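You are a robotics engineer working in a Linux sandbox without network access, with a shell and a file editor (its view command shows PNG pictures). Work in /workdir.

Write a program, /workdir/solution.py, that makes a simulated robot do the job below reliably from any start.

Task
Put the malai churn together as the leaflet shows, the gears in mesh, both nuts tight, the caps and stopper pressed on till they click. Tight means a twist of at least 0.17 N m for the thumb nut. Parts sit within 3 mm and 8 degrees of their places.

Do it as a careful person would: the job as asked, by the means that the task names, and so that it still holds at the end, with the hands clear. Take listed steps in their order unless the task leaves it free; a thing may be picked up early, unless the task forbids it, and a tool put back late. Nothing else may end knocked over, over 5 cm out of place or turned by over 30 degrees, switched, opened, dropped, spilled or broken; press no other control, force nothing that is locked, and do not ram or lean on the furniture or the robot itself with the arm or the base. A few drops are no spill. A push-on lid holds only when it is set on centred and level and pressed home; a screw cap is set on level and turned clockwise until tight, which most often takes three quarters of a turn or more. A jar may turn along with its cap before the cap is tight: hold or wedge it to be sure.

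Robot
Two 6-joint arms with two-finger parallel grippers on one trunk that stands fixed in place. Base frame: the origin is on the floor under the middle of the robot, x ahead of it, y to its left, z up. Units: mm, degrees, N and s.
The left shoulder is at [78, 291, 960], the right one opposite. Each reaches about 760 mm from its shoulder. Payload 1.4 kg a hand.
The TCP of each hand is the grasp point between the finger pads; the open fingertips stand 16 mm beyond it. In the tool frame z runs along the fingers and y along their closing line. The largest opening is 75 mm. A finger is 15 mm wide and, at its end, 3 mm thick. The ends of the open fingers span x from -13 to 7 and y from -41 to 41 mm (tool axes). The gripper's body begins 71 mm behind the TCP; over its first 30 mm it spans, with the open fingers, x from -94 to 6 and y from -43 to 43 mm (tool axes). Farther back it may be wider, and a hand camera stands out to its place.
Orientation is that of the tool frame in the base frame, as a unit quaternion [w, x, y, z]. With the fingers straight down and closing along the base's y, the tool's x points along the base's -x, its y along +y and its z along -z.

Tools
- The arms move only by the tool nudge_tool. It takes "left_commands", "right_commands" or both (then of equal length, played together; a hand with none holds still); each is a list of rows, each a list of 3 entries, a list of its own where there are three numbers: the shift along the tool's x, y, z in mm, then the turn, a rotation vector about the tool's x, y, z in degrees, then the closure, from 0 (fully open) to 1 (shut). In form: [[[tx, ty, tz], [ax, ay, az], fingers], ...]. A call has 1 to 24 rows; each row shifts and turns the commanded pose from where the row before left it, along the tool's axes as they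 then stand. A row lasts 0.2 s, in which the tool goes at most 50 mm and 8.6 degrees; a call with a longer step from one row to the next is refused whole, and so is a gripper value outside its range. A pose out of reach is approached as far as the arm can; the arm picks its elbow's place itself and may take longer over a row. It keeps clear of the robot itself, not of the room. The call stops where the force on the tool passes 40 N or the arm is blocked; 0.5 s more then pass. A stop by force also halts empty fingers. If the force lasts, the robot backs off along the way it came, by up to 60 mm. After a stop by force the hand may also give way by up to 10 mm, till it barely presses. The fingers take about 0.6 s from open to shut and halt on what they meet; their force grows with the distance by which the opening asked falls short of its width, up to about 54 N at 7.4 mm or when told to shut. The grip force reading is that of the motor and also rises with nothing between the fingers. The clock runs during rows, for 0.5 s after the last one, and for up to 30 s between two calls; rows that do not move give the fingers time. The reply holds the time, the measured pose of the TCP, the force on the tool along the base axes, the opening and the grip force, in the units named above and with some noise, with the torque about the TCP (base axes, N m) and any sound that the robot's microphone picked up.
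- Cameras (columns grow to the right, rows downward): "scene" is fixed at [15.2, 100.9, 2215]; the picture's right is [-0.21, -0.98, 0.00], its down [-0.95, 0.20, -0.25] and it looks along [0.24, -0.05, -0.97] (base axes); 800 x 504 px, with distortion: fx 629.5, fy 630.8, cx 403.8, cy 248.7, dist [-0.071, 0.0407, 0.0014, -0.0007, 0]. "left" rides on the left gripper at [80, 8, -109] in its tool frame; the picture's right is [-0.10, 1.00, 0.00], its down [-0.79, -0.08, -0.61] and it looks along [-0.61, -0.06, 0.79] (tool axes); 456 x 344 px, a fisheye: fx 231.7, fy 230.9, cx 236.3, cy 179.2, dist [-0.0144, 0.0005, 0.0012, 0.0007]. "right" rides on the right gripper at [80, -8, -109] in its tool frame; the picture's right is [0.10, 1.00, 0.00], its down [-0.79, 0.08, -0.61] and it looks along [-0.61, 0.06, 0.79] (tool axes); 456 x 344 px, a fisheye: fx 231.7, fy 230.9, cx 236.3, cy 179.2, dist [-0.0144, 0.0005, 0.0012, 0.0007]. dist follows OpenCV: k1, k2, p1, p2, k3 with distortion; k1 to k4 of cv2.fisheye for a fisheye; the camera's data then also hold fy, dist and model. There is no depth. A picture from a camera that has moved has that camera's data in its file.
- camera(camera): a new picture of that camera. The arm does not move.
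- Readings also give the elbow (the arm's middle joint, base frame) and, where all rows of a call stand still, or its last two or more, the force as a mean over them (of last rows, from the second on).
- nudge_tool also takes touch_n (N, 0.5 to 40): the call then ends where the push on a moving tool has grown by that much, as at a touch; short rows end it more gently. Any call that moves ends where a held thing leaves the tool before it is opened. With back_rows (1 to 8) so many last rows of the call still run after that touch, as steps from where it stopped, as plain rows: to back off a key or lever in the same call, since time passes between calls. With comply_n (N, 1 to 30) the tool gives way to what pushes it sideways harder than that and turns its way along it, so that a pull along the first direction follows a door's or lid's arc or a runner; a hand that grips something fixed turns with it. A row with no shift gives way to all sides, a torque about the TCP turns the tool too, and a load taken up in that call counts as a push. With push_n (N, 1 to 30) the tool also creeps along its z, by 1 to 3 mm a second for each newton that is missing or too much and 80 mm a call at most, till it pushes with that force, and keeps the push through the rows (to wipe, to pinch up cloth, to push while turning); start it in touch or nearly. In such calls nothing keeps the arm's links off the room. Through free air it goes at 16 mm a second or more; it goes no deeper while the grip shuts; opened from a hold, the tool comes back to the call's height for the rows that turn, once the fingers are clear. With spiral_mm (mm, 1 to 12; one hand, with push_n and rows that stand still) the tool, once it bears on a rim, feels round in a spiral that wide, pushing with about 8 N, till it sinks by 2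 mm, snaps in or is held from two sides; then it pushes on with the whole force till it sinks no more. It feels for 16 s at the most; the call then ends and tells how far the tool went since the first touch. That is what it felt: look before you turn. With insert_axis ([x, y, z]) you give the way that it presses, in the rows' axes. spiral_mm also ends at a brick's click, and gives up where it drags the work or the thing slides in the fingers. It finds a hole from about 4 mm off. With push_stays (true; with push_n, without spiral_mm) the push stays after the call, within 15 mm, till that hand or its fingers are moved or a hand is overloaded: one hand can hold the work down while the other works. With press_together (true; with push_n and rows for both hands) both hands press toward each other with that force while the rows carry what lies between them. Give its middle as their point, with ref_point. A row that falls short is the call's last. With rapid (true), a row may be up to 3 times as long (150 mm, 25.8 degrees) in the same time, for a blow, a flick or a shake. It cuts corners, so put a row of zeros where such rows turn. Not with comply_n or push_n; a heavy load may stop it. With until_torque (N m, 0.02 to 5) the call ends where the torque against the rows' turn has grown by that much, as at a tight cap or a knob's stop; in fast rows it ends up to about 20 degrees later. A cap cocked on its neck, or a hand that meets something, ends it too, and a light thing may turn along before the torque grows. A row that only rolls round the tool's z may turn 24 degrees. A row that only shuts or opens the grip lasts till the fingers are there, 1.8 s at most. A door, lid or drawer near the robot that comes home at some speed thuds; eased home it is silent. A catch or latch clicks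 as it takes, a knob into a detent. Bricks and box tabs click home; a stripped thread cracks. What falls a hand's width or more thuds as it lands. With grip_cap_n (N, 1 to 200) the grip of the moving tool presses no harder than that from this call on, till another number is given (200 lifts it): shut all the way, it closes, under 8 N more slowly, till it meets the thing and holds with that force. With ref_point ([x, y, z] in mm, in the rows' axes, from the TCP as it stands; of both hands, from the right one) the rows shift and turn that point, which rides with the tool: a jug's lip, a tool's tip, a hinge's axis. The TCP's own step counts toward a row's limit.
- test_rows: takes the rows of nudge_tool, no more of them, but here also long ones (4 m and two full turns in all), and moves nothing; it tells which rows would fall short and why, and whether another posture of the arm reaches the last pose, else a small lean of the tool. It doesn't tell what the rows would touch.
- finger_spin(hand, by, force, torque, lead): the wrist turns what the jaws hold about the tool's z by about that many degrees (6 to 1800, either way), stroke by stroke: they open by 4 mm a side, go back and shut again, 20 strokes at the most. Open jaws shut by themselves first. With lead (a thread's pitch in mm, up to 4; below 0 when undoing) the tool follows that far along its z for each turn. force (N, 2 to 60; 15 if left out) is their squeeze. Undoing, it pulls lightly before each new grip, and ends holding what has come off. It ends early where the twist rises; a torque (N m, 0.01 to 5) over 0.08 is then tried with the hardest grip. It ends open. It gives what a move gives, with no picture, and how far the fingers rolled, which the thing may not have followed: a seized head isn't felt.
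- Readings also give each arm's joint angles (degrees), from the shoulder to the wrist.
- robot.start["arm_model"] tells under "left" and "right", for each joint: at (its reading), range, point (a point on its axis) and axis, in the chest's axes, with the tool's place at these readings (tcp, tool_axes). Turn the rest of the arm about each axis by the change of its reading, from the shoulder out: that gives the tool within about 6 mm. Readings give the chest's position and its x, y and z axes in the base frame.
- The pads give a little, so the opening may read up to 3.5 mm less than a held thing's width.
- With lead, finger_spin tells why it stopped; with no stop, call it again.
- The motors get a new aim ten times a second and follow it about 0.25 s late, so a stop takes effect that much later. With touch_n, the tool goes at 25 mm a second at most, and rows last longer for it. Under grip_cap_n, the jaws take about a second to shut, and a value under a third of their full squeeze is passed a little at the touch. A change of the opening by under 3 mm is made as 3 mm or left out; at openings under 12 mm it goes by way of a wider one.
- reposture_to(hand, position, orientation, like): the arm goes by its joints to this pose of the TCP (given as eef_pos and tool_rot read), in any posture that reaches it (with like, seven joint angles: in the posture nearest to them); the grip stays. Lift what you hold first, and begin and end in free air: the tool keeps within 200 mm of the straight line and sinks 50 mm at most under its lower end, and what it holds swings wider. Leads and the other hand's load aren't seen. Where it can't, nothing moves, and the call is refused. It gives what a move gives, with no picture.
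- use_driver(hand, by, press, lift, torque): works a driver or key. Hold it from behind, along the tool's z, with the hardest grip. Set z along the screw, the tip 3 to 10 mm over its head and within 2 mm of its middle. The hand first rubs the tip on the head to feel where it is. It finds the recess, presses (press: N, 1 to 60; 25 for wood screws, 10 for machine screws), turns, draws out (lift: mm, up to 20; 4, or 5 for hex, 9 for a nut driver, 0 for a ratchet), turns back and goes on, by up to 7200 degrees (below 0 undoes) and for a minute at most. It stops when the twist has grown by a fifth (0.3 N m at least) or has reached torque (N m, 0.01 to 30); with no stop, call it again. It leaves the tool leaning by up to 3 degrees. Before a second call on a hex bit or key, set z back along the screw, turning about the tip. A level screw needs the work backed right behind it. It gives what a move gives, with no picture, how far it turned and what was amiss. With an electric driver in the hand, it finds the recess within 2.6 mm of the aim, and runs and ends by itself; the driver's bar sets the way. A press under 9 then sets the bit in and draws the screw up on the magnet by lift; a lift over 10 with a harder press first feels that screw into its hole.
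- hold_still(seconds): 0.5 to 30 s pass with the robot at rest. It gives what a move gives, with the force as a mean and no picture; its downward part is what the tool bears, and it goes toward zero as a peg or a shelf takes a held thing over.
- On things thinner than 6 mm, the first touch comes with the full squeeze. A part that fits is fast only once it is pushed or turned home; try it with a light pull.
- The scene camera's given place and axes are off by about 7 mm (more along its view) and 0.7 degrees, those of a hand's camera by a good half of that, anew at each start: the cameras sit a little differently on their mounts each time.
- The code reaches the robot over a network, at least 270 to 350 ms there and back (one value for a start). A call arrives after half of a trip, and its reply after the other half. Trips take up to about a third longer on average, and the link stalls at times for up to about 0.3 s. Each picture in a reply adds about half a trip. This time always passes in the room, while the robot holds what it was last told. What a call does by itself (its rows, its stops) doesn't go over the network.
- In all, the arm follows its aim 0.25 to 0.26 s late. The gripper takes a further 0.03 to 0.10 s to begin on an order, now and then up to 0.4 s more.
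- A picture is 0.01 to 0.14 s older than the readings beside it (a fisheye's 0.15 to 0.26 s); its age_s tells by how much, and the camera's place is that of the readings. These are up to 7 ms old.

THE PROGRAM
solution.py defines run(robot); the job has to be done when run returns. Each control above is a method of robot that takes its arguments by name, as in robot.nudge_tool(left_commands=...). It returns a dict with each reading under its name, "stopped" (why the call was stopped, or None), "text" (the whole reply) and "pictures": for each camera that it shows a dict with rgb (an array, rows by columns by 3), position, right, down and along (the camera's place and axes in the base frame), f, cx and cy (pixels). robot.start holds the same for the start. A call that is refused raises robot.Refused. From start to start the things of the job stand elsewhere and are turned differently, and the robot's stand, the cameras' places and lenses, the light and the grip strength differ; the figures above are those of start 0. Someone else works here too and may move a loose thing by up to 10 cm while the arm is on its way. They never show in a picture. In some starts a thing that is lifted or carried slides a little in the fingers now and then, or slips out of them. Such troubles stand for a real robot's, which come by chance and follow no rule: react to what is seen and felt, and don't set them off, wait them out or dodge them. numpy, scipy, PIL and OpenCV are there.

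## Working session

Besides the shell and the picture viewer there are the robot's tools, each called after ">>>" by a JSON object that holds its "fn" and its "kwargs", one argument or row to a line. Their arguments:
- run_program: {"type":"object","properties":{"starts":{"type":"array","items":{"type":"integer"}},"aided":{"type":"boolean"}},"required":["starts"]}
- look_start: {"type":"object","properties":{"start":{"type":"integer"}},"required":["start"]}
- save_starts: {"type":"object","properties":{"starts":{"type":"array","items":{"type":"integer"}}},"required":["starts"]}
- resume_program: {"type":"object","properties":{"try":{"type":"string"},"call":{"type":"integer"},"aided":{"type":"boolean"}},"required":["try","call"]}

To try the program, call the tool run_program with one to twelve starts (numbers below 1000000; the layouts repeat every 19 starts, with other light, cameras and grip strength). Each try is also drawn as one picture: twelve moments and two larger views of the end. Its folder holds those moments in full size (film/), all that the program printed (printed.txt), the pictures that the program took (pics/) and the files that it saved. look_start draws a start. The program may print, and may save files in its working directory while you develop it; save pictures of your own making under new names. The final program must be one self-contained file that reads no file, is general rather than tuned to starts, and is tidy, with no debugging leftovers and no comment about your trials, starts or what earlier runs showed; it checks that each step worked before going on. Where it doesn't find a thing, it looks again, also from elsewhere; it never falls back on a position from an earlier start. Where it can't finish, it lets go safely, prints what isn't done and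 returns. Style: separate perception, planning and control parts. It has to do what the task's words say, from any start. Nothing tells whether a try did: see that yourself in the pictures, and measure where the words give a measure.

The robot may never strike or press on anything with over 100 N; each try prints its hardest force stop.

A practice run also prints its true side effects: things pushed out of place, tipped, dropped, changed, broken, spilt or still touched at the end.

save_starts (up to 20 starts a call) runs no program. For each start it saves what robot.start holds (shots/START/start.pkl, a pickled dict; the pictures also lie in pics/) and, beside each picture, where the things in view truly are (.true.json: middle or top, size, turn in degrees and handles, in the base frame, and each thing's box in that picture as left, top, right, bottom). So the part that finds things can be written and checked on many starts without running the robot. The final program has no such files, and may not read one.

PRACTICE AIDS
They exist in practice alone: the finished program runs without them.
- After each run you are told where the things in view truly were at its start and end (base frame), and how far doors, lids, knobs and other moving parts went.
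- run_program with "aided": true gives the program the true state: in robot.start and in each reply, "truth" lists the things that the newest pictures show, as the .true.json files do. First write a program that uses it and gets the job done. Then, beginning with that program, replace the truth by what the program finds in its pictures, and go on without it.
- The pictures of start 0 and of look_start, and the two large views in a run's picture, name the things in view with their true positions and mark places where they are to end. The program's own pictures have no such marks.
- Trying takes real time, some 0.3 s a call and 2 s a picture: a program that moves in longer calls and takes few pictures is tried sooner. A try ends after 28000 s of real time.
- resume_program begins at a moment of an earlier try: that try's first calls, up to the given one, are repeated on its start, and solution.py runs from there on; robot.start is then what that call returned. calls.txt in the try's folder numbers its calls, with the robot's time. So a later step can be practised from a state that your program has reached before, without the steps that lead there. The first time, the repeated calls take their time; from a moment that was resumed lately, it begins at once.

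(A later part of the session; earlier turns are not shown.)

```bash
cd /workdir; cat src/a_geometry.py src/b_things.py src/c_robot.py
```

```text
"""Puts the malai churn together with two arms, guided by the hand cameras.

Parts of this file: geometry, models (the things and the robot), perception, planning, control, the job.
Units: mm, degrees, N. Poses are 4 x 4 matrices in the base frame unless said otherwise.
"""
import itertools
import math

import cv2
import numpy as np
from scipy.linalg import block_diag
from scipy.spatial.distance import cdist
from scipy.spatial.transform import Rotation

# ======================================================================================================
# Geometry
# ======================================================================================================

EX, EY, EZ = np.eye(3)
DOWN = np.diag([-1.0, 1.0, -1.0])


def unit(v):
    v = np.asarray(v, float)
    return v / np.maximum(np.linalg.norm(v, axis=-1, keepdims=True), 1e-12)


def wrap(angle, period=360.0):
    return (angle + period / 2) % period - period / 2


def ramp(x, low, high):
    return np.clip((x - low) / (high - low), 0, 1)


def heading(v):
    return math.degrees(math.atan2(v[1], v[0]))


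def angle_between(a, b):
    return math.degrees(math.acos(np.clip(unit(a) @ unit(b), -1, 1)))


def rot(v):
    return cv2.Rodrigues(np.radians(np.asarray(v, float)))[0]


def rotvec(R):
    return np.degrees(cv2.Rodrigues(np.ascontiguousarray(R))[0].ravel())


def swing(a, b):
    """The smallest rotation that takes direction a to direction b."""
    axis = np.cross(a, b)
    if np.linalg.norm(axis) < 1e-9:
        axis = np.cross(a, [0.6, 0.8, 0.0])
    return rot(unit(axis) * angle_between(a, b))


def pose(p=(0, 0, 0), R=None):
    T = np.eye(4)
    T[:3, 3] = p
    if R is not None:
        T[:3, :3] = R
    return T


def upright(p, yaw=0.0):
    return pose(p, rot(EZ * yaw))


def inv(T):
    return np.linalg.inv(T)


def apply(T, P):
    return np.asarray(P, float) @ T[:3, :3].T + T[:3, 3]


def shifted(T, d):
    return pose(T[:3, 3] + d, T[:3, :3])


def nudged(T, x):
    """T shifted by x[:3] and turned about its own origin by x[3:], both along the outer axes."""
    return pose(T[:3, 3] + x[:3], rot(x[3:]) @ T[:3, :3])


def difference(T, origin):
    """The x for which nudged(origin, x) is T."""
    return np.concatenate([T[:3, 3] - origin[:3, 3], rotvec(T[:3, :3] @ origin[:3, :3].T)])


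def tilt(T):
    return angle_between(T[:3, 2], EZ)


def circle(r, x=0.0, y=0.0, n=36):
    a = np.arange(n) * 2 * np.pi / n
    return np.c_[x + r * np.cos(a), y + r * np.sin(a)]


def hexagon(flats):
    return circle(flats / math.sqrt(3), n=6)


def rectangle(x0, x1, y0, y1):
    return np.array([[x1, y1], [x0, y1], [x0, y0], [x1, y0]], float)


def toothed(teeth, profile):
    """An outline that repeats profile, a list of (share of the pitch, radius)."""
    share, r = np.array(profile).T
    a = (np.arange(teeth)[:, None] + share) * 2 * np.pi / teeth
    return np.c_[(r * np.cos(a)).ravel(), (r * np.sin(a)).ravel()]


def eared(r, reach, half, rounded=False, n=30):
    """The outline of a disc with two opposite tabs along x."""
    a = np.linspace(1, -1, n + 1) * (math.asin(half / r) - np.pi / 2) + np.pi / 2
    end = np.linspace(-np.pi / 2, np.pi / 2, 13)
    tab = np.c_[reach - half + half * np.cos(end), half * np.sin(end)] if rounded else [[reach, -half], [reach, half]]
    side = np.vstack([tab, np.c_[r * np.cos(a), r * np.sin(a)]])
    return np.vstack([side, -side])


def prism(z0, z1, outline, *holes, top=None):
    """A slice of a solid; with top, its outline tapers to that one on the way up."""
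    return z0, z1, [(outline, outline if top is None else top)] + [(h[::-1], h[::-1]) for h in holes]


class Solid:
    """A union of prisms, kept as points along its edges and as a stack of distance maps."""

    def __init__(self, *prisms, spacing=1.2, cell=0.25):
        self.prisms, self.cell = prisms, cell
        self.sample_edges(spacing)
        self.low, self.high = self.points.min(0) - 1, self.points.max(0) + 1
        self.middle = (self.low + self.high) / 2
        self.radius = np.linalg.norm(self.points - self.middle, axis=1).max()
        self.rasterise()
        self.find_exposed_edges()

    def sample_edges(self, spacing):
        rows = []
        for z0, z1, loops in self.prisms:
            for low, high in loops:
                A, B = np.c_[low, np.full(len(low), z0)], np.c_[high, np.full(len(low), z1)]
                side = unit(np.cross(np.roll(A, -1, 0) - A, B - A))
                flat = np.tile(EZ, (len(A), 1))
                for a, b, other in ((A, np.roll(A, -1, 0), -flat), (B, np.roll(B, -1, 0), flat),
                                    (A, B, np.roll(side, 1, 0))):
                    length = np.linalg.norm(b - a, axis=1)
                    count = np.maximum(1, np.round(length / spacing + 0.013)).astype(int)
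                    i = np.repeat(np.arange(len(a)), count)
                    t = (np.arange(len(i)) - (np.cumsum(count) - count)[i] + 0.5) / count[i]
                    rows.append(np.c_[a[i] + (b - a)[i] * t[:, None], unit(b - a)[i], side[i], other[i],
                                      (length / count)[i]])
        rows = np.vstack(rows)
        self.points, self.tangents, self.n1, self.n2 = (rows[:, i:i + 3].copy() for i in (0, 3, 6, 9))
        self.lengths = rows[:, 12]

    def rasterise(self):
        self.levels = np.unique([z for p in self.prisms for z in p[:2]])
        self.corner = self.low[:2] - 2 * self.cell
        size = np.ceil((self.high - self.low)[:2] / self.cell).astype(int) + 5
        self.volume = np.zeros((len(self.levels) + 1, size[1], size[0]), bool)
        for z0, z1, loops in self.prisms:
            outlines = [np.round((top - self.corner) / self.cell * 16).astype(np.int32) for _, top in loops]
            mask = cv2.fillPoly(np.zeros(size[::-1], np.uint8), outlines, 1, shift=4)
            self.volume[np.searchsorted(self.levels, z0) + 1:np.searchsorted(self.levels, z1) + 1] |= mask > 0
        reach = lambda mask: cv2.distanceTransform(mask.astype(np.uint8), cv2.DIST_L2, 5)
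        self.maps = np.array([reach(~mask) - reach(mask) for mask in self.volume[1:-1]]) * self.cell

    def find_exposed_edges(self):
        self.sharp = (self.n1 * self.n2).sum(1) < 0.85
        probe = lambda a, b: self.contains(self.points + 2 * self.cell * (a * self.n1 + b * self.n2))
        corner, beside, below = probe(1, 1), probe(1, -1), probe(-1, 1)
        level = np.abs(self.tangents[:, 2]) < 1e-6
        standing = self.sharp & corner & ~beside & level
        self.exposed = standing | ~(corner | self.sharp & (beside | below))
        self.n2[standing] *= -1
        self.outward = unit(self.n1 + self.n2)
        self.concave = standing | self.sharp & ~level & (np.cross(self.n2, self.n1)[:, 2] < 0)

    def cells(self, P):
        at = (P[..., :2] - self.corner) / self.cell
        held = np.clip(at, 0, np.array(self.volume.shape[:0:-1]) - 1)
        return np.rint(held[..., 1]).astype(int), np.rint(held[..., 0]).astype(int), (at - held) * self.cell

    def contains(self, P):
        row, column, _ = self.cells(P)
        return self.volume[np.searchsorted(self.levels, P[..., 2]), row, column]

    def distance(self, P):
        """Signed distance of each point from the solid."""
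        row, column, beyond = self.cells(P)
        flat, beyond = self.maps[:, row, column], np.linalg.norm(beyond, axis=1)
        flat = np.where(beyond > 0, np.hypot(flat, beyond), flat)
        height = np.maximum(self.levels[:-1, None] - P[:, 2], P[:, 2] - self.levels[1:, None])
        return (np.hypot(np.maximum(flat, 0), np.maximum(height, 0)) + np.minimum(np.maximum(flat, height), 0)).min(0)

    def hides(self, P, eye):
        """Which of the points have some of the solid between them and the eye."""
        d = eye - P
        d = np.where(np.abs(d) < 1e-9, 1e-9, d)
        a, b = (self.low - P) / d, (self.high - P) / d
        near, far = np.minimum(a, b).max(1).clip(0, 1), np.maximum(a, b).min(1).clip(0, 1)
        hit = far > near
        if hit.any():
            steps = int(((far - near) * np.linalg.norm(d, axis=1))[hit].max() / 1.5) + 3
            t = near[hit, None] + (far - near)[hit, None] * np.linspace(0, 1, steps)
            hit[hit] = self.contains(P[hit, None] + t[..., None] * d[hit, None]).any(1)
        return hit

    def visible(self, eye):
        """Indices of the edge points seen from the eye, and which of them lie on an occluding edge."""
        d = eye - self.points
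        f1, f2 = (d * self.n1).sum(1) > 0, (d * self.n2).sum(1) > 0
        i = np.flatnonzero(((f1 != f2) & ~self.concave | self.sharp & f1 & f2) & self.exposed)
        i = i[~self.hides(self.points[i] + 2 * self.cell * self.outward[i], eye)]
        return i, f1[i] != f2[i]


class Body:
    """A solid at a pose."""

    def __init__(self, name, solid, T):
        self.name, self.solid, self.T, self.flat = name, solid, T, True

    @property
    def middle(self):
        return apply(self.T, self.solid.middle)

    def at(self, T):
        return Body(self.name, self.solid, T)

    def turned(self, yaw):
        return self.at(self.T @ upright(0 * EZ, yaw))

    def distance(self, P):
        return self.solid.distance(apply(inv(self.T), P))


class Held:
    """A body in a hand, at the pose T in the tool frame."""

    def __init__(self, body, T):
        self.body, self.T = body, T

    def body_at(self, tool):
        return self.body.at(tool @ self.T)


def move(things, T):
    for thing in things:
        thing.T = T @ thing.T


# ======================================================================================================
# Models: the things
# ======================================================================================================

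TABLE = 740.0
BOARD_TOP = 750.0
SLAB = Solid(prism(845, 897, rectangle(-80, 164, -428, 428)), spacing=20, cell=2)
BOARD = Solid(prism(0, 9.8, rectangle(-139.1, 139.1, -124.1, 124.1)), spacing=4, cell=1)
LEAFLET = Solid(*[prism(z, z + 45, rectangle(0.55 * z - 5, 205, -218, 218)) for z in range(0, 270, 45)], spacing=30, cell=3)

STUD, AXLE, FILLER, HANDLE = 73.2, 44.1, -36.1, 22.7  # distances from the middle of pot, lid or crank gear
SOCKET_TOP, RIM, STUD_TOP = 26.8, 86.6, 104.3
COLLAR, SPINDLE_TOP = 20.5, 120.5
LID_TOP, BOSS_TOP, AXLE_TOP = 6.3, 11.5, 37.3
HOLDER = (89.0, 71.0)  # the spindle's holder, from the middle of its board


def gear(teeth, *flank):
    """A gear's outline; flank lists (share of the pitch, radius) from a tooth's tip to its root."""
    return toothed(teeth, [(-share, r) for share, r in flank[::-1]] + list(flank))


def pin(z0, z1, z2, r, tip, x=0.0, y=0.0):
    return prism(z0, z1, circle(r, x, y, 24)), prism(z1, z2, circle(r, x, y, 24), top=circle(tip, x, y, 24))


def cap(r, tip):
    return Solid(prism(0, 11.6, circle(r), circle(5.2)), prism(11.6, 15.1, circle(r), top=circle(tip)))


SOLIDS = {
    "pot": Solid(prism(0, 2.8, circle(56.3, n=72)), prism(2.8, 85, circle(56.3, n=72), circle(54.5, n=72)),
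                 prism(85, RIM, eared(58.2, 84.1, 11.3), circle(54.7, n=72)),
                 prism(RIM, STUD_TOP, circle(2.5, STUD, n=16)), prism(RIM, STUD_TOP, circle(2.5, -STUD, n=16)),
                 prism(2.8, SOCKET_TOP, circle(10.8), circle(4.8, n=24)), spacing=2.0, cell=0.4),
    "holder": Solid(prism(0, 18.3, circle(12), circle(4.8, n=24))),
    "spindle": Solid(prism(0, COLLAR, circle(4, n=24)), prism(COLLAR, 24.7, circle(8.9)), prism(24.7, 117.7, hexagon(8.1)),
                     prism(117.7, SPINDLE_TOP, hexagon(8.1), top=hexagon(5.1))),
    "paddle": Solid(prism(0, 18.3, circle(10.9), hexagon(8.75)[::-1, ::-1]), prism(0, 18.3, rectangle(8, 45, -1.75, 1.75)),
                    prism(0, 18.3, rectangle(-45, -8, -1.75, 1.75))),
    "spacer": Solid(prism(0, 8, circle(9.85), circle(5.55))),
    "lid": Solid(prism(0, LID_TOP, eared(59.3, 86.4, 13.1, True), circle(3.7, STUD, n=16), circle(3.7, -STUD, n=16),
                       circle(8.4), circle(10.4, 0, FILLER)), prism(LID_TOP, BOSS_TOP, circle(9.1, 0, AXLE)),
                 *pin(BOSS_TOP, 35.3, AXLE_TOP, 4.9, 3.8, y=AXLE), spacing=2.0, cell=0.4),
    "ring": Solid(prism(0, 4, circle(11.35), circle(5.55))),
    "bush": Solid(prism(0, 6.2, circle(8), circle(5.55)), prism(6.2, 13.9, circle(11.8), circle(5.55))),
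    "stopper": Solid(prism(0, 6, circle(10)), prism(6, 15.8, circle(13))),
    "nut": Solid(prism(0, 4.3, circle(7.5), circle(4)), prism(4.3, 15.1, circle(12.55), circle(4))),
    "crank": Solid(prism(0, 9.1, gear(26, (0.03, 33.7), (0.16, 31.85), (0.3, 28.25)), circle(5.65)),
                   prism(9.1, 12.7, circle(8.8), circle(5.65)), *pin(9.1, 38, 42.1, 7.4, 5.1, y=HANDLE)),
    "gear": Solid(prism(0, 10.1, gear(10, (0.04, 14.25), (0.13, 13.07), (0.33, 9.4)), hexagon(8.7)),
                  prism(10.1, 18.1, circle(9.2), hexagon(8.7))),
    "spindle cap": cap(7.95, 5.2),
    "axle cap": cap(9.1, 6.3),
}


class Kind:
    """How a loose part looks and may lie.

    patch: the radius of its coloured patch; yaws: turns to try when it stands; twins: turns that leave its outline
    alike; sides: ways to lie on its side; leans: tilts at which it may rest on a board's edge."""

    def __init__(self, colour, patch, height, yaws=(0,), twins=(), sides=(rot(EY * 90),), leans=(15, 28, 40, 54, 68),
                 two_faced=False):
        self.colour, self.patch, self.centre, self.yaws, self.twins = colour, patch, EZ * height, yaws, twins
        self.sides, self.leans, self.two_faced = sides, leans, two_faced


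KINDS = {
    "lid": Kind("teal", 55, 4, range(0, 180, 10), (0, 180), (), (8,)),
    "crank": Kind("red", 30, 5, (0, 7), [k * 360 / 26 for k in range(26)], (), (9, 16)),
    "paddle": Kind("blue", 13, 9.15, range(0, 180, 10), (), [rot(EY * a) @ rot(EX * 90) for a in (11.7, -11.7)], (12, 30), True),
    "spacer": Kind("red", 10, 4, two_faced=True),
    "ring": Kind("white", 11, 2, two_faced=True),
    "bush": Kind("yellow", 12, 8),
    "gear": Kind("yellow", 12, 8, (0, 18), range(0, 180, 36)),
    "nut": Kind("black", 11, 9),
    "axle cap": Kind("black", 11, 7.5),
    "spindle cap": Kind("orange", 8, 7.5),
    "stopper": Kind("grey", 12, 9),
}


class Hold:
    """How a part is held from above: round the upright line through at, with the fingertips at the height tips."""

    def __init__(self, width, tips, slack=(1.0, 2.0), at=(0, 0), yaws=range(0, 360, 15)):
        self.width, self.tips, self.slack, self.at, self.yaws = width, tips, slack, at, yaws

    def grip(self, yaw):
        """The tool's pose in the part's frame."""
        return pose([*self.at, self.tips + TIP], rot(EZ * yaw) @ DOWN)


WEIGHTS = {"pot": 11.0, "spindle": 0.5, "lid": 0.8, "crank": 0.4}  # N; the other parts weigh next to nothing
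HOLDS = {
    "pot": Hold(2.5, 68.0, (3, 3)),
    "spindle": Hold(8.1, 88.0, (4, 4), yaws=range(0, 360, 60)),
    "paddle": Hold(21.8, 7.0, (3, 3), yaws=(0, 180, 15, -15, 165, 195, 30, -30, 150, 210)),
    "spacer": Hold(19.7, 1.0),
    "lid": Hold(9.8, 15.0, (2, 2), at=(0, AXLE), yaws=(0, 180, 15, -15, 165, 195, 30, -30, 150, 210)),
    "ring": Hold(22.7, 0.0, (1, 0.7)),
    "bush": Hold(23.6, 8.0, (1.2, 1.7)),
    "stopper": Hold(26.0, 8.5, (1.7, 2.0)),
    "nut": Hold(25.1, 5.0, (2.5, 2.5)),
    "crank": Hold(14.8, 18.0, (2.5, 3), at=(0, HANDLE)),
    "gear": Hold(18.4, 11.5, (1.5, 1.5)),
    "spindle cap": Hold(15.9, 3.5, (2, 2)),
    "axle cap": Hold(18.2, 3.5, (2, 2)),
}


# ======================================================================================================
# Models: the robot
# ======================================================================================================

HANDS = ("left", "right")
REAL_JOINTS = [0, 1, 3, 4, 5, 6]
SQUARE = np.array([0.0, 0.0, 90.0, 90.0, 90.0, 0.0])  # the posture in which all axes lie along the base's
OPEN = 75.0
TIP = 16.0

# A finger, level by level from its tip: z, far x, near x, inner y and outer y (y from the pad).
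FINGER = np.array([
    [16, -5.5, 5.6, 0.0, 2.9], [12, -9.4, 6.0, 0.0, 3.5], [6, -14.3, 5.9, 0.0, 4.6], [-2, -21.5, 5.8, 0.2, 6.1],
    [-12, -30.6, 6.0, 0.8, 7.7], [-22, -39.0, 6.0, 1.3, 11.8], [-32, -48.4, 6.0, 2.0, 16.0],
    [-42, -58.4, 6.0, 2.8, 20.3], [-50, -74.0, 6.0, 3.0, 23.2], [-56, -92.0, 6.0, 3.0, 24.5],
    [-80, -92.0, 6.0, 3.0, 28.0]])


def finger_balls():
    balls, z = [], TIP - 1.3
    while z > -66:
        far, near, inner, outer = (np.interp(-z, -FINGER[:, 0], FINGER[:, k]) for k in range(1, 5))
        r = (outer - inner) / 2
        count = math.ceil((near - far - 2 * r) / (1.3 * r)) + 1
        balls += [[x, inner + r, z, 1.15 * r] for x in np.linspace(far + r, near - r, count)]
        z -= 1.3 * r
    return np.array(balls)


FINGER_BALLS = finger_balls()
PALM_BALLS = np.array([[x, y, -88, 20] for x in (-80, -56, -32, -8) for y in (-30, -10, 10, 30)]
                      + [[-44, 0, z, 36] for z in (-110, -140, -170)]
                      + [[x, 0, -118, 18] for x in (0, 20, 40, 60)] + [[80, 0, -116, 28]], float)


def hand_balls(width):
    """Balls (x, y, z, radius) that cover the hand, in the tool frame."""
    finger = FINGER_BALLS + [0, width / 2, 0, 0]
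    return np.vstack([finger, finger * [1, -1, 1, 1], PALM_BALLS])


def carried(T, balls):
    return np.c_[apply(T, balls[:, :3]), balls[:, 3]]


class Kinematics:
    """One arm. Its errors: six joint offsets, four joints' give under gravity, its foot's pose, its hand's length."""

    USUAL_ERRORS = np.array([0, 0.1, 0.15, 0, 0, 0, 0.06, -0.12, 0.32, 0.1, -2.5, -0.5, -3.4, 0, -0.95, 0, -3.0])
    ERROR_SPREAD = np.array([0.7, 0.6, 0.5, 2.6, 2.4, 2.6, 0.02, 0.04, 0.08, 0.1, 14, 5, 4, 0.2, 0.3, 0.1, 1.0])
    ZEROED_AT = np.array([0.0, 30.0, 95.0, 54.0, 90.0, 0.0])  # in this posture the TCP is read almost truly
    MASSES = np.array([1.0, 1.0, 0.4, 0.4, 0.7])

    def __init__(self, model, chest):
        self.limits = np.array(model["range"])[REAL_JOINTS]
        self.zero = np.array(model["at"])[REAL_JOINTS]
        self.axes = unit(np.array(model["axis"])[REAL_JOINTS])
        self.points = np.array(model["point"])[REAL_JOINTS] + chest
        self.tool = pose(model["tcp"] + chest, Rotation.from_matrix(np.array(model["tool_axes"]).T).as_matrix())
        self.tool, axes, self.points = self.chain(SQUARE)
        self.axes, self.zero = np.round(axes), SQUARE
        self.foot = self.points[0]
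        self.wrist = np.array([self.points[5, 0], self.foot[1], self.points[4, 2]])
        self.errors = self.USUAL_ERRORS.copy()
        slopes = self.slopes(self.ZEROED_AT, np.eye(4))[:3]
        self.weight = np.diag(self.ERROR_SPREAD ** -2.0) + slopes.T @ slopes / 1.2 ** 2

    def chain(self, q):
        """The tool's pose as the robot reads it, and each joint's axis and a point on it."""
        R, p = np.eye(3), np.zeros(3)
        axes, points = np.empty((6, 3)), np.empty((6, 3))
        for j, angle in enumerate(q - self.zero):
            axes[j], points[j] = R @ self.axes[j], R @ self.points[j] + p
            R = R @ rot(self.axes[j] * angle)
            p = points[j] - R @ self.points[j]
        return pose(p, R) @ self.tool, axes, points

    def nominal(self, q):
        return self.chain(q)[0]

    def jacobian(self, q, point=(0, 0, 0)):
        """Shift of a point of the tool, and turn of the tool, for a degree of each joint."""
        T, axes, points = self.chain(q)
        return np.vstack([np.radians(np.cross(axes, apply(T, point) - points)).T, axes.T])

    def gravity(self, q):
        """The torque of the arm's own weight about each joint, in N m."""
        T, axes, p = self.chain(q)
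        centres = np.array([(p[1] + p[2]) / 2, (p[2] + p[3]) / 2, p[3], p[4], apply(T, [-44, 0, -100])])
        beyond = np.triu(np.ones((6, 5)), -1) * self.MASSES
        arm = beyond @ centres - beyond.sum(1)[:, None] * p
        return (arm[:, 0] * axes[:, 1] - arm[:, 1] * axes[:, 0]) * 9.81e-3

    def deviation(self, load, errors):
        return errors[:6] + np.concatenate([[0], errors[6:10], [0]]) * load

    def footing(self, errors):
        return nudged(pose(self.foot), errors[10:16]) @ pose(-self.foot)

    def fk(self, q, errors=None, load=None):
        """Where the tool truly is at these joint readings."""
        errors = self.errors if errors is None else errors
        load = self.gravity(q) if load is None else load
        return self.footing(errors) @ self.nominal(q + self.deviation(load, errors)) @ pose(EZ * errors[16])

    def slopes(self, q, frame):
        """How a frame on the tool moves for a unit of each of the errors."""
        load = self.gravity(q)
        at = self.fk(q, load=load) @ frame
        moved = [self.fk(q, self.errors + 0.05 * e, load) @ frame for e in np.eye(len(self.errors))]
        return np.array([difference(T, at) for T in moved]).T / 0.05

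    def ik(self, T, margin=5.0):
        """The joint readings that truly bring the tool to T, or None."""
        M = inv(self.footing(self.errors)) @ T @ inv(self.tool @ pose(EZ * self.errors[16]))
        w = apply(M, self.wrist) - self.foot
        azimuth = math.atan2(w[1], w[0])
        R = rot(-EZ * math.degrees(azimuth)) @ M[:3, :3]
        pitch, side, roll = math.atan2(R[0, 2], R[2, 2]), -math.asin(R[1, 2]), math.atan2(R[1, 0], R[1, 1])
        flat = lambda v: complex(v[0], -v[2])
        upper, fore = flat(self.points[2] - self.points[1]), flat(self.points[3] - self.points[2])
        span = (complex(math.hypot(w[0], w[1]), -w[2]) - flat(self.points[1] - self.foot)
                - flat(self.wrist - self.points[3]) * np.exp(1j * pitch))
        stretch = (abs(span) ** 2 - abs(upper) ** 2 - abs(fore) ** 2) / (2 * abs(upper) * abs(fore))
        if abs(stretch) > math.cos(math.radians(15 + 3 * margin)):
            return None
        elbow = math.acos(stretch) - np.angle(fore / upper)
        shoulder = np.angle(span / (upper + fore * np.exp(1j * elbow)))
        turns = np.degrees([azimuth, shoulder, elbow, pitch - shoulder - elbow, side, roll])
        q = SQUARE + self.axes.sum(1) * wrap(turns)
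        q = q - self.deviation(self.gravity(q), self.errors)
        return q if np.all((q > self.limits[:, 0] + margin) & (q < self.limits[:, 1] - margin)) else None

    def link_balls(self, q):
        """Balls (x, y, z, radius) that cover the arm from its foot to the elbow, and from there to the wrist."""
        _, axes, p = self.chain(q + self.errors[:6])
        wrist = p[4] + axes[4] * ((p[5] - p[4]) @ axes[4])
        upper = [[*p[0], 60]] + [[*(p[1] + (p[2] - p[1]) * t), 55] for t in (0, 0.2, 0.4, 0.6)]
        fore = [[*(p[2] + (p[3] - p[2]) * t), 55] for t in (0, 0.25, 0.5, 0.75, 1)]
        fore += [[*wrist, 42], [*(p[4] + 35 * axes[4]), 48], [*((p[3] + p[4]) / 2), 48]]
        return [carried(self.footing(self.errors), np.array(balls)) for balls in (upper, fore)]
```

```bash
cd /workdir; cat src/d_perception.py
```

```text
# ======================================================================================================
# Perception: pictures, and fitting solids to their edges
# ======================================================================================================

LINEAR = np.round((np.arange(256) / 255) ** 2.2 * 65535).astype(np.uint16)
VIEW_SLOP = np.diag(np.array([0.4, 0.4, 0.4, 0.1, 0.1, 0.1]) ** 2)  # how far a camera may be from its modelled pose


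def camera_pose(picture):
    axes = np.array([picture["right"], picture["down"], picture["along"]]).T
    return pose(picture["position"], Rotation.from_matrix(axes).as_matrix())


def sample(image, uv):
    flat = uv.reshape(len(uv), -1, 2).astype(np.float32)
    values = cv2.remap(image, flat, None, cv2.INTER_LINEAR, borderMode=cv2.BORDER_REPLICATE)
    return values.reshape(uv.shape[:-1] + image.shape[2:]).astype(np.float32)


def fill_hull(mask, uv, value):
    cv2.fillConvexPoly(mask, cv2.convexHull(np.round(uv * 16).astype(np.int32)), value, shift=4)


def tints(light):
    """Maps of the colours that matter, from a picture in linear light in which the bare table is 1."""
    r, g, b = cv2.split(cv2.pow(light.astype(np.float32) / 5, 1 / 2.2))
    grey = (r + g + b) / 3
    small = cv2.resize(np.uint8(np.clip(200 * grey, 0, 255)), None, fx=0.25, fy=0.25, interpolation=cv2.INTER_AREA)
    bright = np.log((grey + 0.03) / (cv2.resize(cv2.medianBlur(small, 25), grey.shape[::-1]) / np.float32(200) + 0.03))
    u, v = (r - g) / (3 * grey + 0.12), (b - g) / (3 * grey + 0.12)
    red, blue = ramp(u + 1.5 * v, 0.06, 0.14) * ramp(u, 0.08, 0.14), ramp(v, 0.06, 0.12)
    orange, yellow = ramp(u + 0.55 * v, 0.08, 0.12) * (1 - red), ramp(-v - 1.1 * u, 0, 0.05) * ramp(-v, 0.09, 0.15)
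    dull = ramp(u, 0.075, 0.05) * ramp(np.abs(v), 0.07, 0.045)
    soft_u, soft_v = (cv2.GaussianBlur(c, (0, 0), 1.0) for c in (u, v))
    return {"red": red, "blue": blue, "orange": orange, "yellow": yellow, "teal": ramp(-u, 0.05, 0.11) * (1 - blue),
            "black": ramp(bright, -0.4, -0.7) * (1 - np.maximum.reduce([red, blue, orange, yellow])),
            "white": ramp(bright, 0.1, 0.3) * dull * ramp(u, 0.005, 0.015), "paper": ramp(grey, 0.5, 0.65) * ramp(u, 0.01, 0.02) * dull,
            "grey": ramp(soft_u + soft_v, 0.008, 0.02) * dull * ramp(bright, -0.9, -0.6), "table": ramp(np.abs(soft_u), 0.024, 0.012)}


def woodness(view):
    r, g, b = cv2.split(cv2.GaussianBlur(view.rgb.astype(np.float32), (0, 0), 1.0))
    return ramp((r - b) / (r + g + b + 30), 0.05, 0.15)


def steepness(view):
    grey = np.log(cv2.GaussianBlur(view.rgb.astype(np.float32).mean(2), (0, 0), 1.0) + 30)
    return np.tanh(cv2.magnitude(cv2.Sobel(grey, -1, 1, 0), cv2.Sobel(grey, -1, 0, 1)))


class View:
    """A picture of a hand camera, with the state of its arm at the time."""

    def __init__(self, picture, arm, strangers):
        self.rgb = picture["rgb"]
        self.light = cv2.GaussianBlur(LINEAR[self.rgb], (0, 0), 0.6)
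        self.focal, self.centre = np.array([picture["f"], picture["fy"]]), np.array([picture["cx"], picture["cy"]])
        self.lens = np.concatenate([np.asarray(picture["dist"], float)[::-1], [1.0]])
        self.arm, self.q, self.width, self.strangers = arm, arm.q.copy(), arm.width, strangers
        self.held, self.torques, self.tints = arm.held, arm.kin.gravity(self.q), {}
        self.locate()
        self.mask_robot()

    def locate(self):
        self.T = self.arm.kin.fk(self.q, load=self.torques) @ self.arm.mount

    @property
    def tool(self):
        return self.T @ inv(self.arm.mount)

    def mask_robot(self):
        """Leaves valid what is neither the lens's rim, nor the own hand, nor the other arm."""
        valid = np.zeros(self.rgb.shape[:2], np.uint8)
        cv2.circle(valid, tuple(np.rint(self.centre).astype(int).tolist()), 230, 1, -1)
        seen = lambda P: self.pixels(apply(inv(self.arm.mount), P))
        for side in (1, -1):
            rings = [seen([[x, side * (self.width / 2 + y), z] for x in (far, near) for y in (inner, outer)])
                     for z, far, near, inner, outer in FINGER]
            for a, b in zip(rings, rings[1:]):
                fill_hull(valid, np.vstack([a, b]), 0)
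        fill_hull(valid, seen([[x, y, z] for x in (-90, 8) for y in np.linspace(-75, 75, 7) for z in (-64, -130)]), 0)
        X = apply(inv(self.T), self.strangers[:, :3])
        for x, r in zip(X, self.strangers[:, 3] * self.focal[0] / np.linalg.norm(X, axis=1)):
            if x[2] > 0:
                cv2.circle(valid, tuple(np.rint(self.pixels(x)).astype(int).tolist()), int(1.15 * r) + 3, 0, -1)
        self.valid = cv2.erode(valid, np.ones((3, 3), np.uint8), borderValue=0, borderType=cv2.BORDER_CONSTANT)

    def tint(self, colour):
        """How much each pixel looks like the colour (0 to 1)."""
        self.tints = self.tints or {name: np.uint8(255 * share) for name, share in tints(self.light / self.arm.white).items()}
        return self.tints[colour] / np.float32(255)

    def pixels(self, X):
        r = np.maximum(np.hypot(X[..., 0], X[..., 1]), 1e-9)
        t = np.arctan2(r, X[..., 2])
        return X[..., :2] * (t * np.polyval(self.lens, t * t) / r)[..., None] * self.focal + self.centre

    def project(self, P):
        return self.pixels(apply(inv(self.T), P))

    def rays(self, uv):
        e = (np.asarray(uv, float) - self.centre) / self.focal
        t = bent = np.maximum(np.linalg.norm(e, axis=-1, keepdims=True), 1e-9)
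        for _ in range(3):
            t = bent / np.polyval(self.lens, t * t)
        return np.concatenate([e / bent * np.sin(t), np.cos(t)], -1) @ self.T[:3, :3].T

    def on_level(self, uv, z):
        d = self.rays(uv)
        return self.T[:3, 3] + d * (z - self.T[2, 3]) / np.minimum(d[..., 2:], -1e-3)

    def shows(self, uv):
        ij = np.rint(uv).astype(int)
        return self.valid[ij[..., 1].clip(0, len(self.valid) - 1), ij[..., 0].clip(0, self.valid.shape[1] - 1)] > 0


class Edges:
    """Points on a model's edges, as a camera at pose T sees them."""

    def __init__(self, view, T, points, tangents, outward, lengths):
        self.view, self.points = view, points
        X = apply(inv(T), points)
        self.uv = view.pixels(X)
        flow = (view.pixels(X[:, None] + 0.01 * T[:3, :3]) - self.uv[:, None]) / 0.01
        along = np.einsum("nij,ni->nj", flow, tangents)
        normals = unit(along)[:, ::-1] * [1, -1]
        gain = np.einsum("nij,nj->ni", flow, normals)
        sign = np.where((gain * outward).sum(1) < 0, -1.0, 1.0)[:, None]
        self.normals, self.gain = normals * sign, gain * sign
        self.shares = np.minimum(np.linalg.norm(along, axis=1) * lengths / 2.5, 1.0)

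    def seek(self, reach, tint=None, masked=True):
        """Finds the picture's edge beside each point. A tint (0 to 1) tells which pixels look like the model."""
        steps = np.arange(-reach - 1, reach + 1.01, 0.5)
        grid = self.uv[:, None] + steps[:, None] * self.normals[:, None]
        beside = self.normals[:, None, ::-1] * [1, -1]
        profile = sum(sample(self.view.light if tint is None else tint, grid + k * beside) for k in (-1, 0, 1)) / 3
        if tint is None:
            level = profile.mean((1, 2))[:, None] / 65535 + 0.01
            slope = np.linalg.norm(profile[:, 2:] - profile[:, :-2], axis=2) / 565 / level ** 0.55
        else:
            slope = np.maximum(profile[:, :-2] - profile[:, 2:], 0) * 150
        peak = (slope[:, 1:-1] >= slope[:, :-2]) & (slope[:, 1:-1] > slope[:, 2:])
        if masked:
            peak &= self.view.shows(grid[:, 2:-2])
        steps, height = steps[2:-2], slope[:, 1:-1]
        k = np.argmax(peak * height / (height + 15) * np.exp(-0.5 * (steps / (0.6 * reach)) ** 2), axis=1)
        i = np.arange(len(k))
        a, b, c = slope[i, k], slope[i, k + 1], slope[i, k + 2]
        self.strengths = peak[i, k] * b * b / (b * b + 10 ** 2)
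        self.offsets = peak[i, k] * (steps[k] + 0.25 * (a - c) / np.minimum(a - 2 * b + c, -1e-6))
        scale = reach / 4
        self.weights = self.shares * self.strengths / (1 + (self.offsets / scale) ** 2) / max(scale, 0.5) ** 2
        return self

    def equations(self, origin):
        """Normal equations for shifting the model and turning it about the origin."""
        A = np.c_[self.gain, np.radians(np.cross(self.points - origin, self.gain))]
        return (A.T * self.weights) @ A, (A.T * self.weights) @ self.offsets

    def support(self, within=0.7):
        """How much of the edges' length the picture bears out, and their whole length."""
        return np.array([self.shares @ (self.strengths * np.exp(-0.5 * (self.offsets / within) ** 2)), self.shares.sum()])


def edges_of(body, view, others=(), outline_only=False):
    """The edges of a body that a view shows, or None."""
    solid, eye, R = body.solid, view.T[:3, 3], body.T[:3, :3]
    i, occluding = solid.visible(apply(inv(body.T), eye))
    i = i[occluding] if outline_only else i
    i = i[view.shows(view.project(apply(body.T, solid.points[i])))]
    for other in others:
        into = inv(other.T)
        P, seen_from = apply(into @ body.T, solid.points[i]), apply(into, eye)
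        i = i[~other.solid.hides(P + 1.8 * unit(seen_from - P), seen_from)]
    if len(i) < 4:
        return None
    return Edges(view, view.T, apply(body.T, solid.points[i]), solid.tangents[i] @ R.T, solid.outward[i] @ R.T,
                 solid.lengths[i])


def support(body, views, others=(), reach=2):
    """The share of a body's edges that the views bear out."""
    seen = [edges_of(body, view, others) for view in views]
    borne, whole = sum((edges.seek(reach).support(0.35 * reach) for edges in seen if edges), np.array([0.0, 3.0]))
    return borne / whole


def loosened(H, b, slop):
    """Normal equations of a view, given that its camera's pose has the covariance slop."""
    M = np.linalg.inv(np.eye(6) + H @ slop)
    return M @ H, M @ b


def information(spread, R=None, lever=(0, 0, 0)):
    """The weight of a guess of a pose that is off by spread: shifts, then turns, along the axes of R.

    The turns are about the point at lever from the pose's origin."""
    A = np.eye(6)
    A[:3, 3:] = np.radians(np.cross(np.eye(3), lever)).T
    A = np.kron(np.eye(2), np.eye(3) if R is None else R.T) @ A / np.asarray(spread, float)[:, None]
    return A.T @ A


def fit(body, views, weight, others=(), reaches=(4, 3, 2, 2), guess=None, tint=None, riders=(), slop=VIEW_SLOP):
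    """Moves a body onto its edges in the views, held to the guess by weight. Returns the share borne out.

    Others may hide the body. Riders move with it, and their edges count too."""
    guess, group = body.T if guess is None else guess, [body, *riders]
    for reach in reaches:
        H, b, tally = weight.copy(), -weight @ difference(body.T, guess), np.array([0.0, 3.0])
        coarse = tint is not None and reach > 3
        for view in views:
            Hv, bv = np.zeros((6, 6)), np.zeros(6)
            cargo = [view.held.body_at(view.tool)] if view.held and view.held.body is not body else []
            for member in group:
                edges = edges_of(member, view, [o for o in others if o is not member] + cargo, coarse)
                if edges is not None:
                    Hm, bm = edges.seek(reach, tint(view) if coarse else None).equations(body.T[:3, 3])
                    Hv, bv, tally = Hv + Hm, bv + bm, tally + edges.support()
            Hv, bv = loosened(Hv, bv, slop)
            H, b = H + Hv, b + bv
        move(group, nudged(body.T, np.linalg.solve(H, b)) @ inv(body.T))
    return tally[0] / tally[1]


# ======================================================================================================
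# Perception: where the cameras sit and where the arms truly are
# ======================================================================================================

def finger_outline(width):
    """The fingers' outline as the hand's own camera sees it: points, tangents, outward directions, lengths."""
    z, far, near, inner, outer = FINGER[:8].T
    corners = np.vstack([np.c_[far, inner, z][6::-1], [[near[0], inner[0], z[0]]], np.c_[near, outer, z]])
    sides = np.diff(corners, axis=0)
    count = np.ceil(np.linalg.norm(sides, axis=1) / 1.2).astype(int)
    points = np.vstack([c + s * (np.arange(n)[:, None] + 0.5) / n for c, s, n in zip(corners, sides, count)])
    points = points + [0, width / 2, 0]
    tangents = np.repeat(unit(sides), count, axis=0)
    outward = np.cross(tangents, points - [80, 0, -109])
    both = lambda v: np.vstack([v, v * [1, -1, 1]])
    return both(points), both(tangents), both(outward), np.full(2 * len(points), 1.2)


def find_mount(views, given):
    """The camera's pose on its hand, from pictures of the fingers at several openings, and the share borne out."""
    weight, mount = information([3.3, 2.3, 4.3, 0.25, 0.2, 0.15]), given
    darks = [np.clip((0.09 - v.light.max(2) / np.float32(65535)) / 0.06, 0, 1) for v in views]
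    for reach in (28, 22, 16, 12, 8, 5, 3, 3, 2, 2, 2):
        H, b, tally = weight.copy(), -weight @ difference(mount, given), np.zeros(2)
        for view, dark in zip(views, darks):
            edges = Edges(view, mount, *finger_outline(view.width)).seek(reach, dark if reach > 3 else None, False)
            Hv, bv = edges.equations(mount[:3, 3])
            H, b, tally = H + Hv, b - bv, tally + edges.support()
        mount = nudged(mount, np.linalg.solve(H, b))
    return mount, tally[0] / tally[1]


def calibrate(arms, views, landmarks, others, reaches):
    """Adjusts the arms' errors and the landmarks' places on the table till all views agree."""
    n, level = len(Kinematics.USUAL_ERRORS), [0, 1, 5]
    first = {arm: k * n for k, arm in enumerate(arms)}
    base = n * len(arms)
    weight = block_diag(*[arm.kin.weight for arm in arms], np.eye(3 * len(landmarks)) / 50 ** 2)
    slopes = {view: -view.arm.kin.slopes(view.q, np.eye(4)) for view in views}
    woods = {view: woodness(view) for view in views} if reaches[0] > 3 else {}
    for reach in reaches:
        H, tally = weight.copy(), np.array([0.0, 1.0])
        b = -weight[:, :base] @ np.concatenate([arm.kin.errors - Kinematics.USUAL_ERRORS for arm in arms])
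        for view, (k, mark) in itertools.product(views, enumerate(landmarks)):
            edges = edges_of(mark, view, [o for o in others if o is not mark], reach > 3)
            if edges is None:
                continue
            origin = view.tool[:3, 3]
            edges.seek(reach, woods[view] if reach > 3 else None)
            Hv, bv = loosened(*edges.equations(origin), VIEW_SLOP * max(1.0, reach / 3) ** 2)
            J = np.zeros((6, len(weight)))
            J[:, first[view.arm]:first[view.arm] + n] = slopes[view]
            J[level, base + 3 * k + np.arange(3)] = 1
            J[:3, base + 3 * k + 2] = np.radians(np.cross(EZ, origin - mark.T[:3, 3]))
            H, b, tally = H + J.T @ Hv @ J, b + J.T @ bv, tally + edges.support()
        x = np.linalg.solve(H, b)
        for arm in arms:
            arm.kin.errors = arm.kin.errors + x[first[arm]:first[arm] + n]
        for mark, (dx, dy, turn) in zip(landmarks, x[base:].reshape(-1, 3)):
            mark.T = nudged(mark.T, np.array([dx, dy, 0, 0, 0, turn]))
        for view in views:
            view.locate()
    return tally[0] / tally[1]
```

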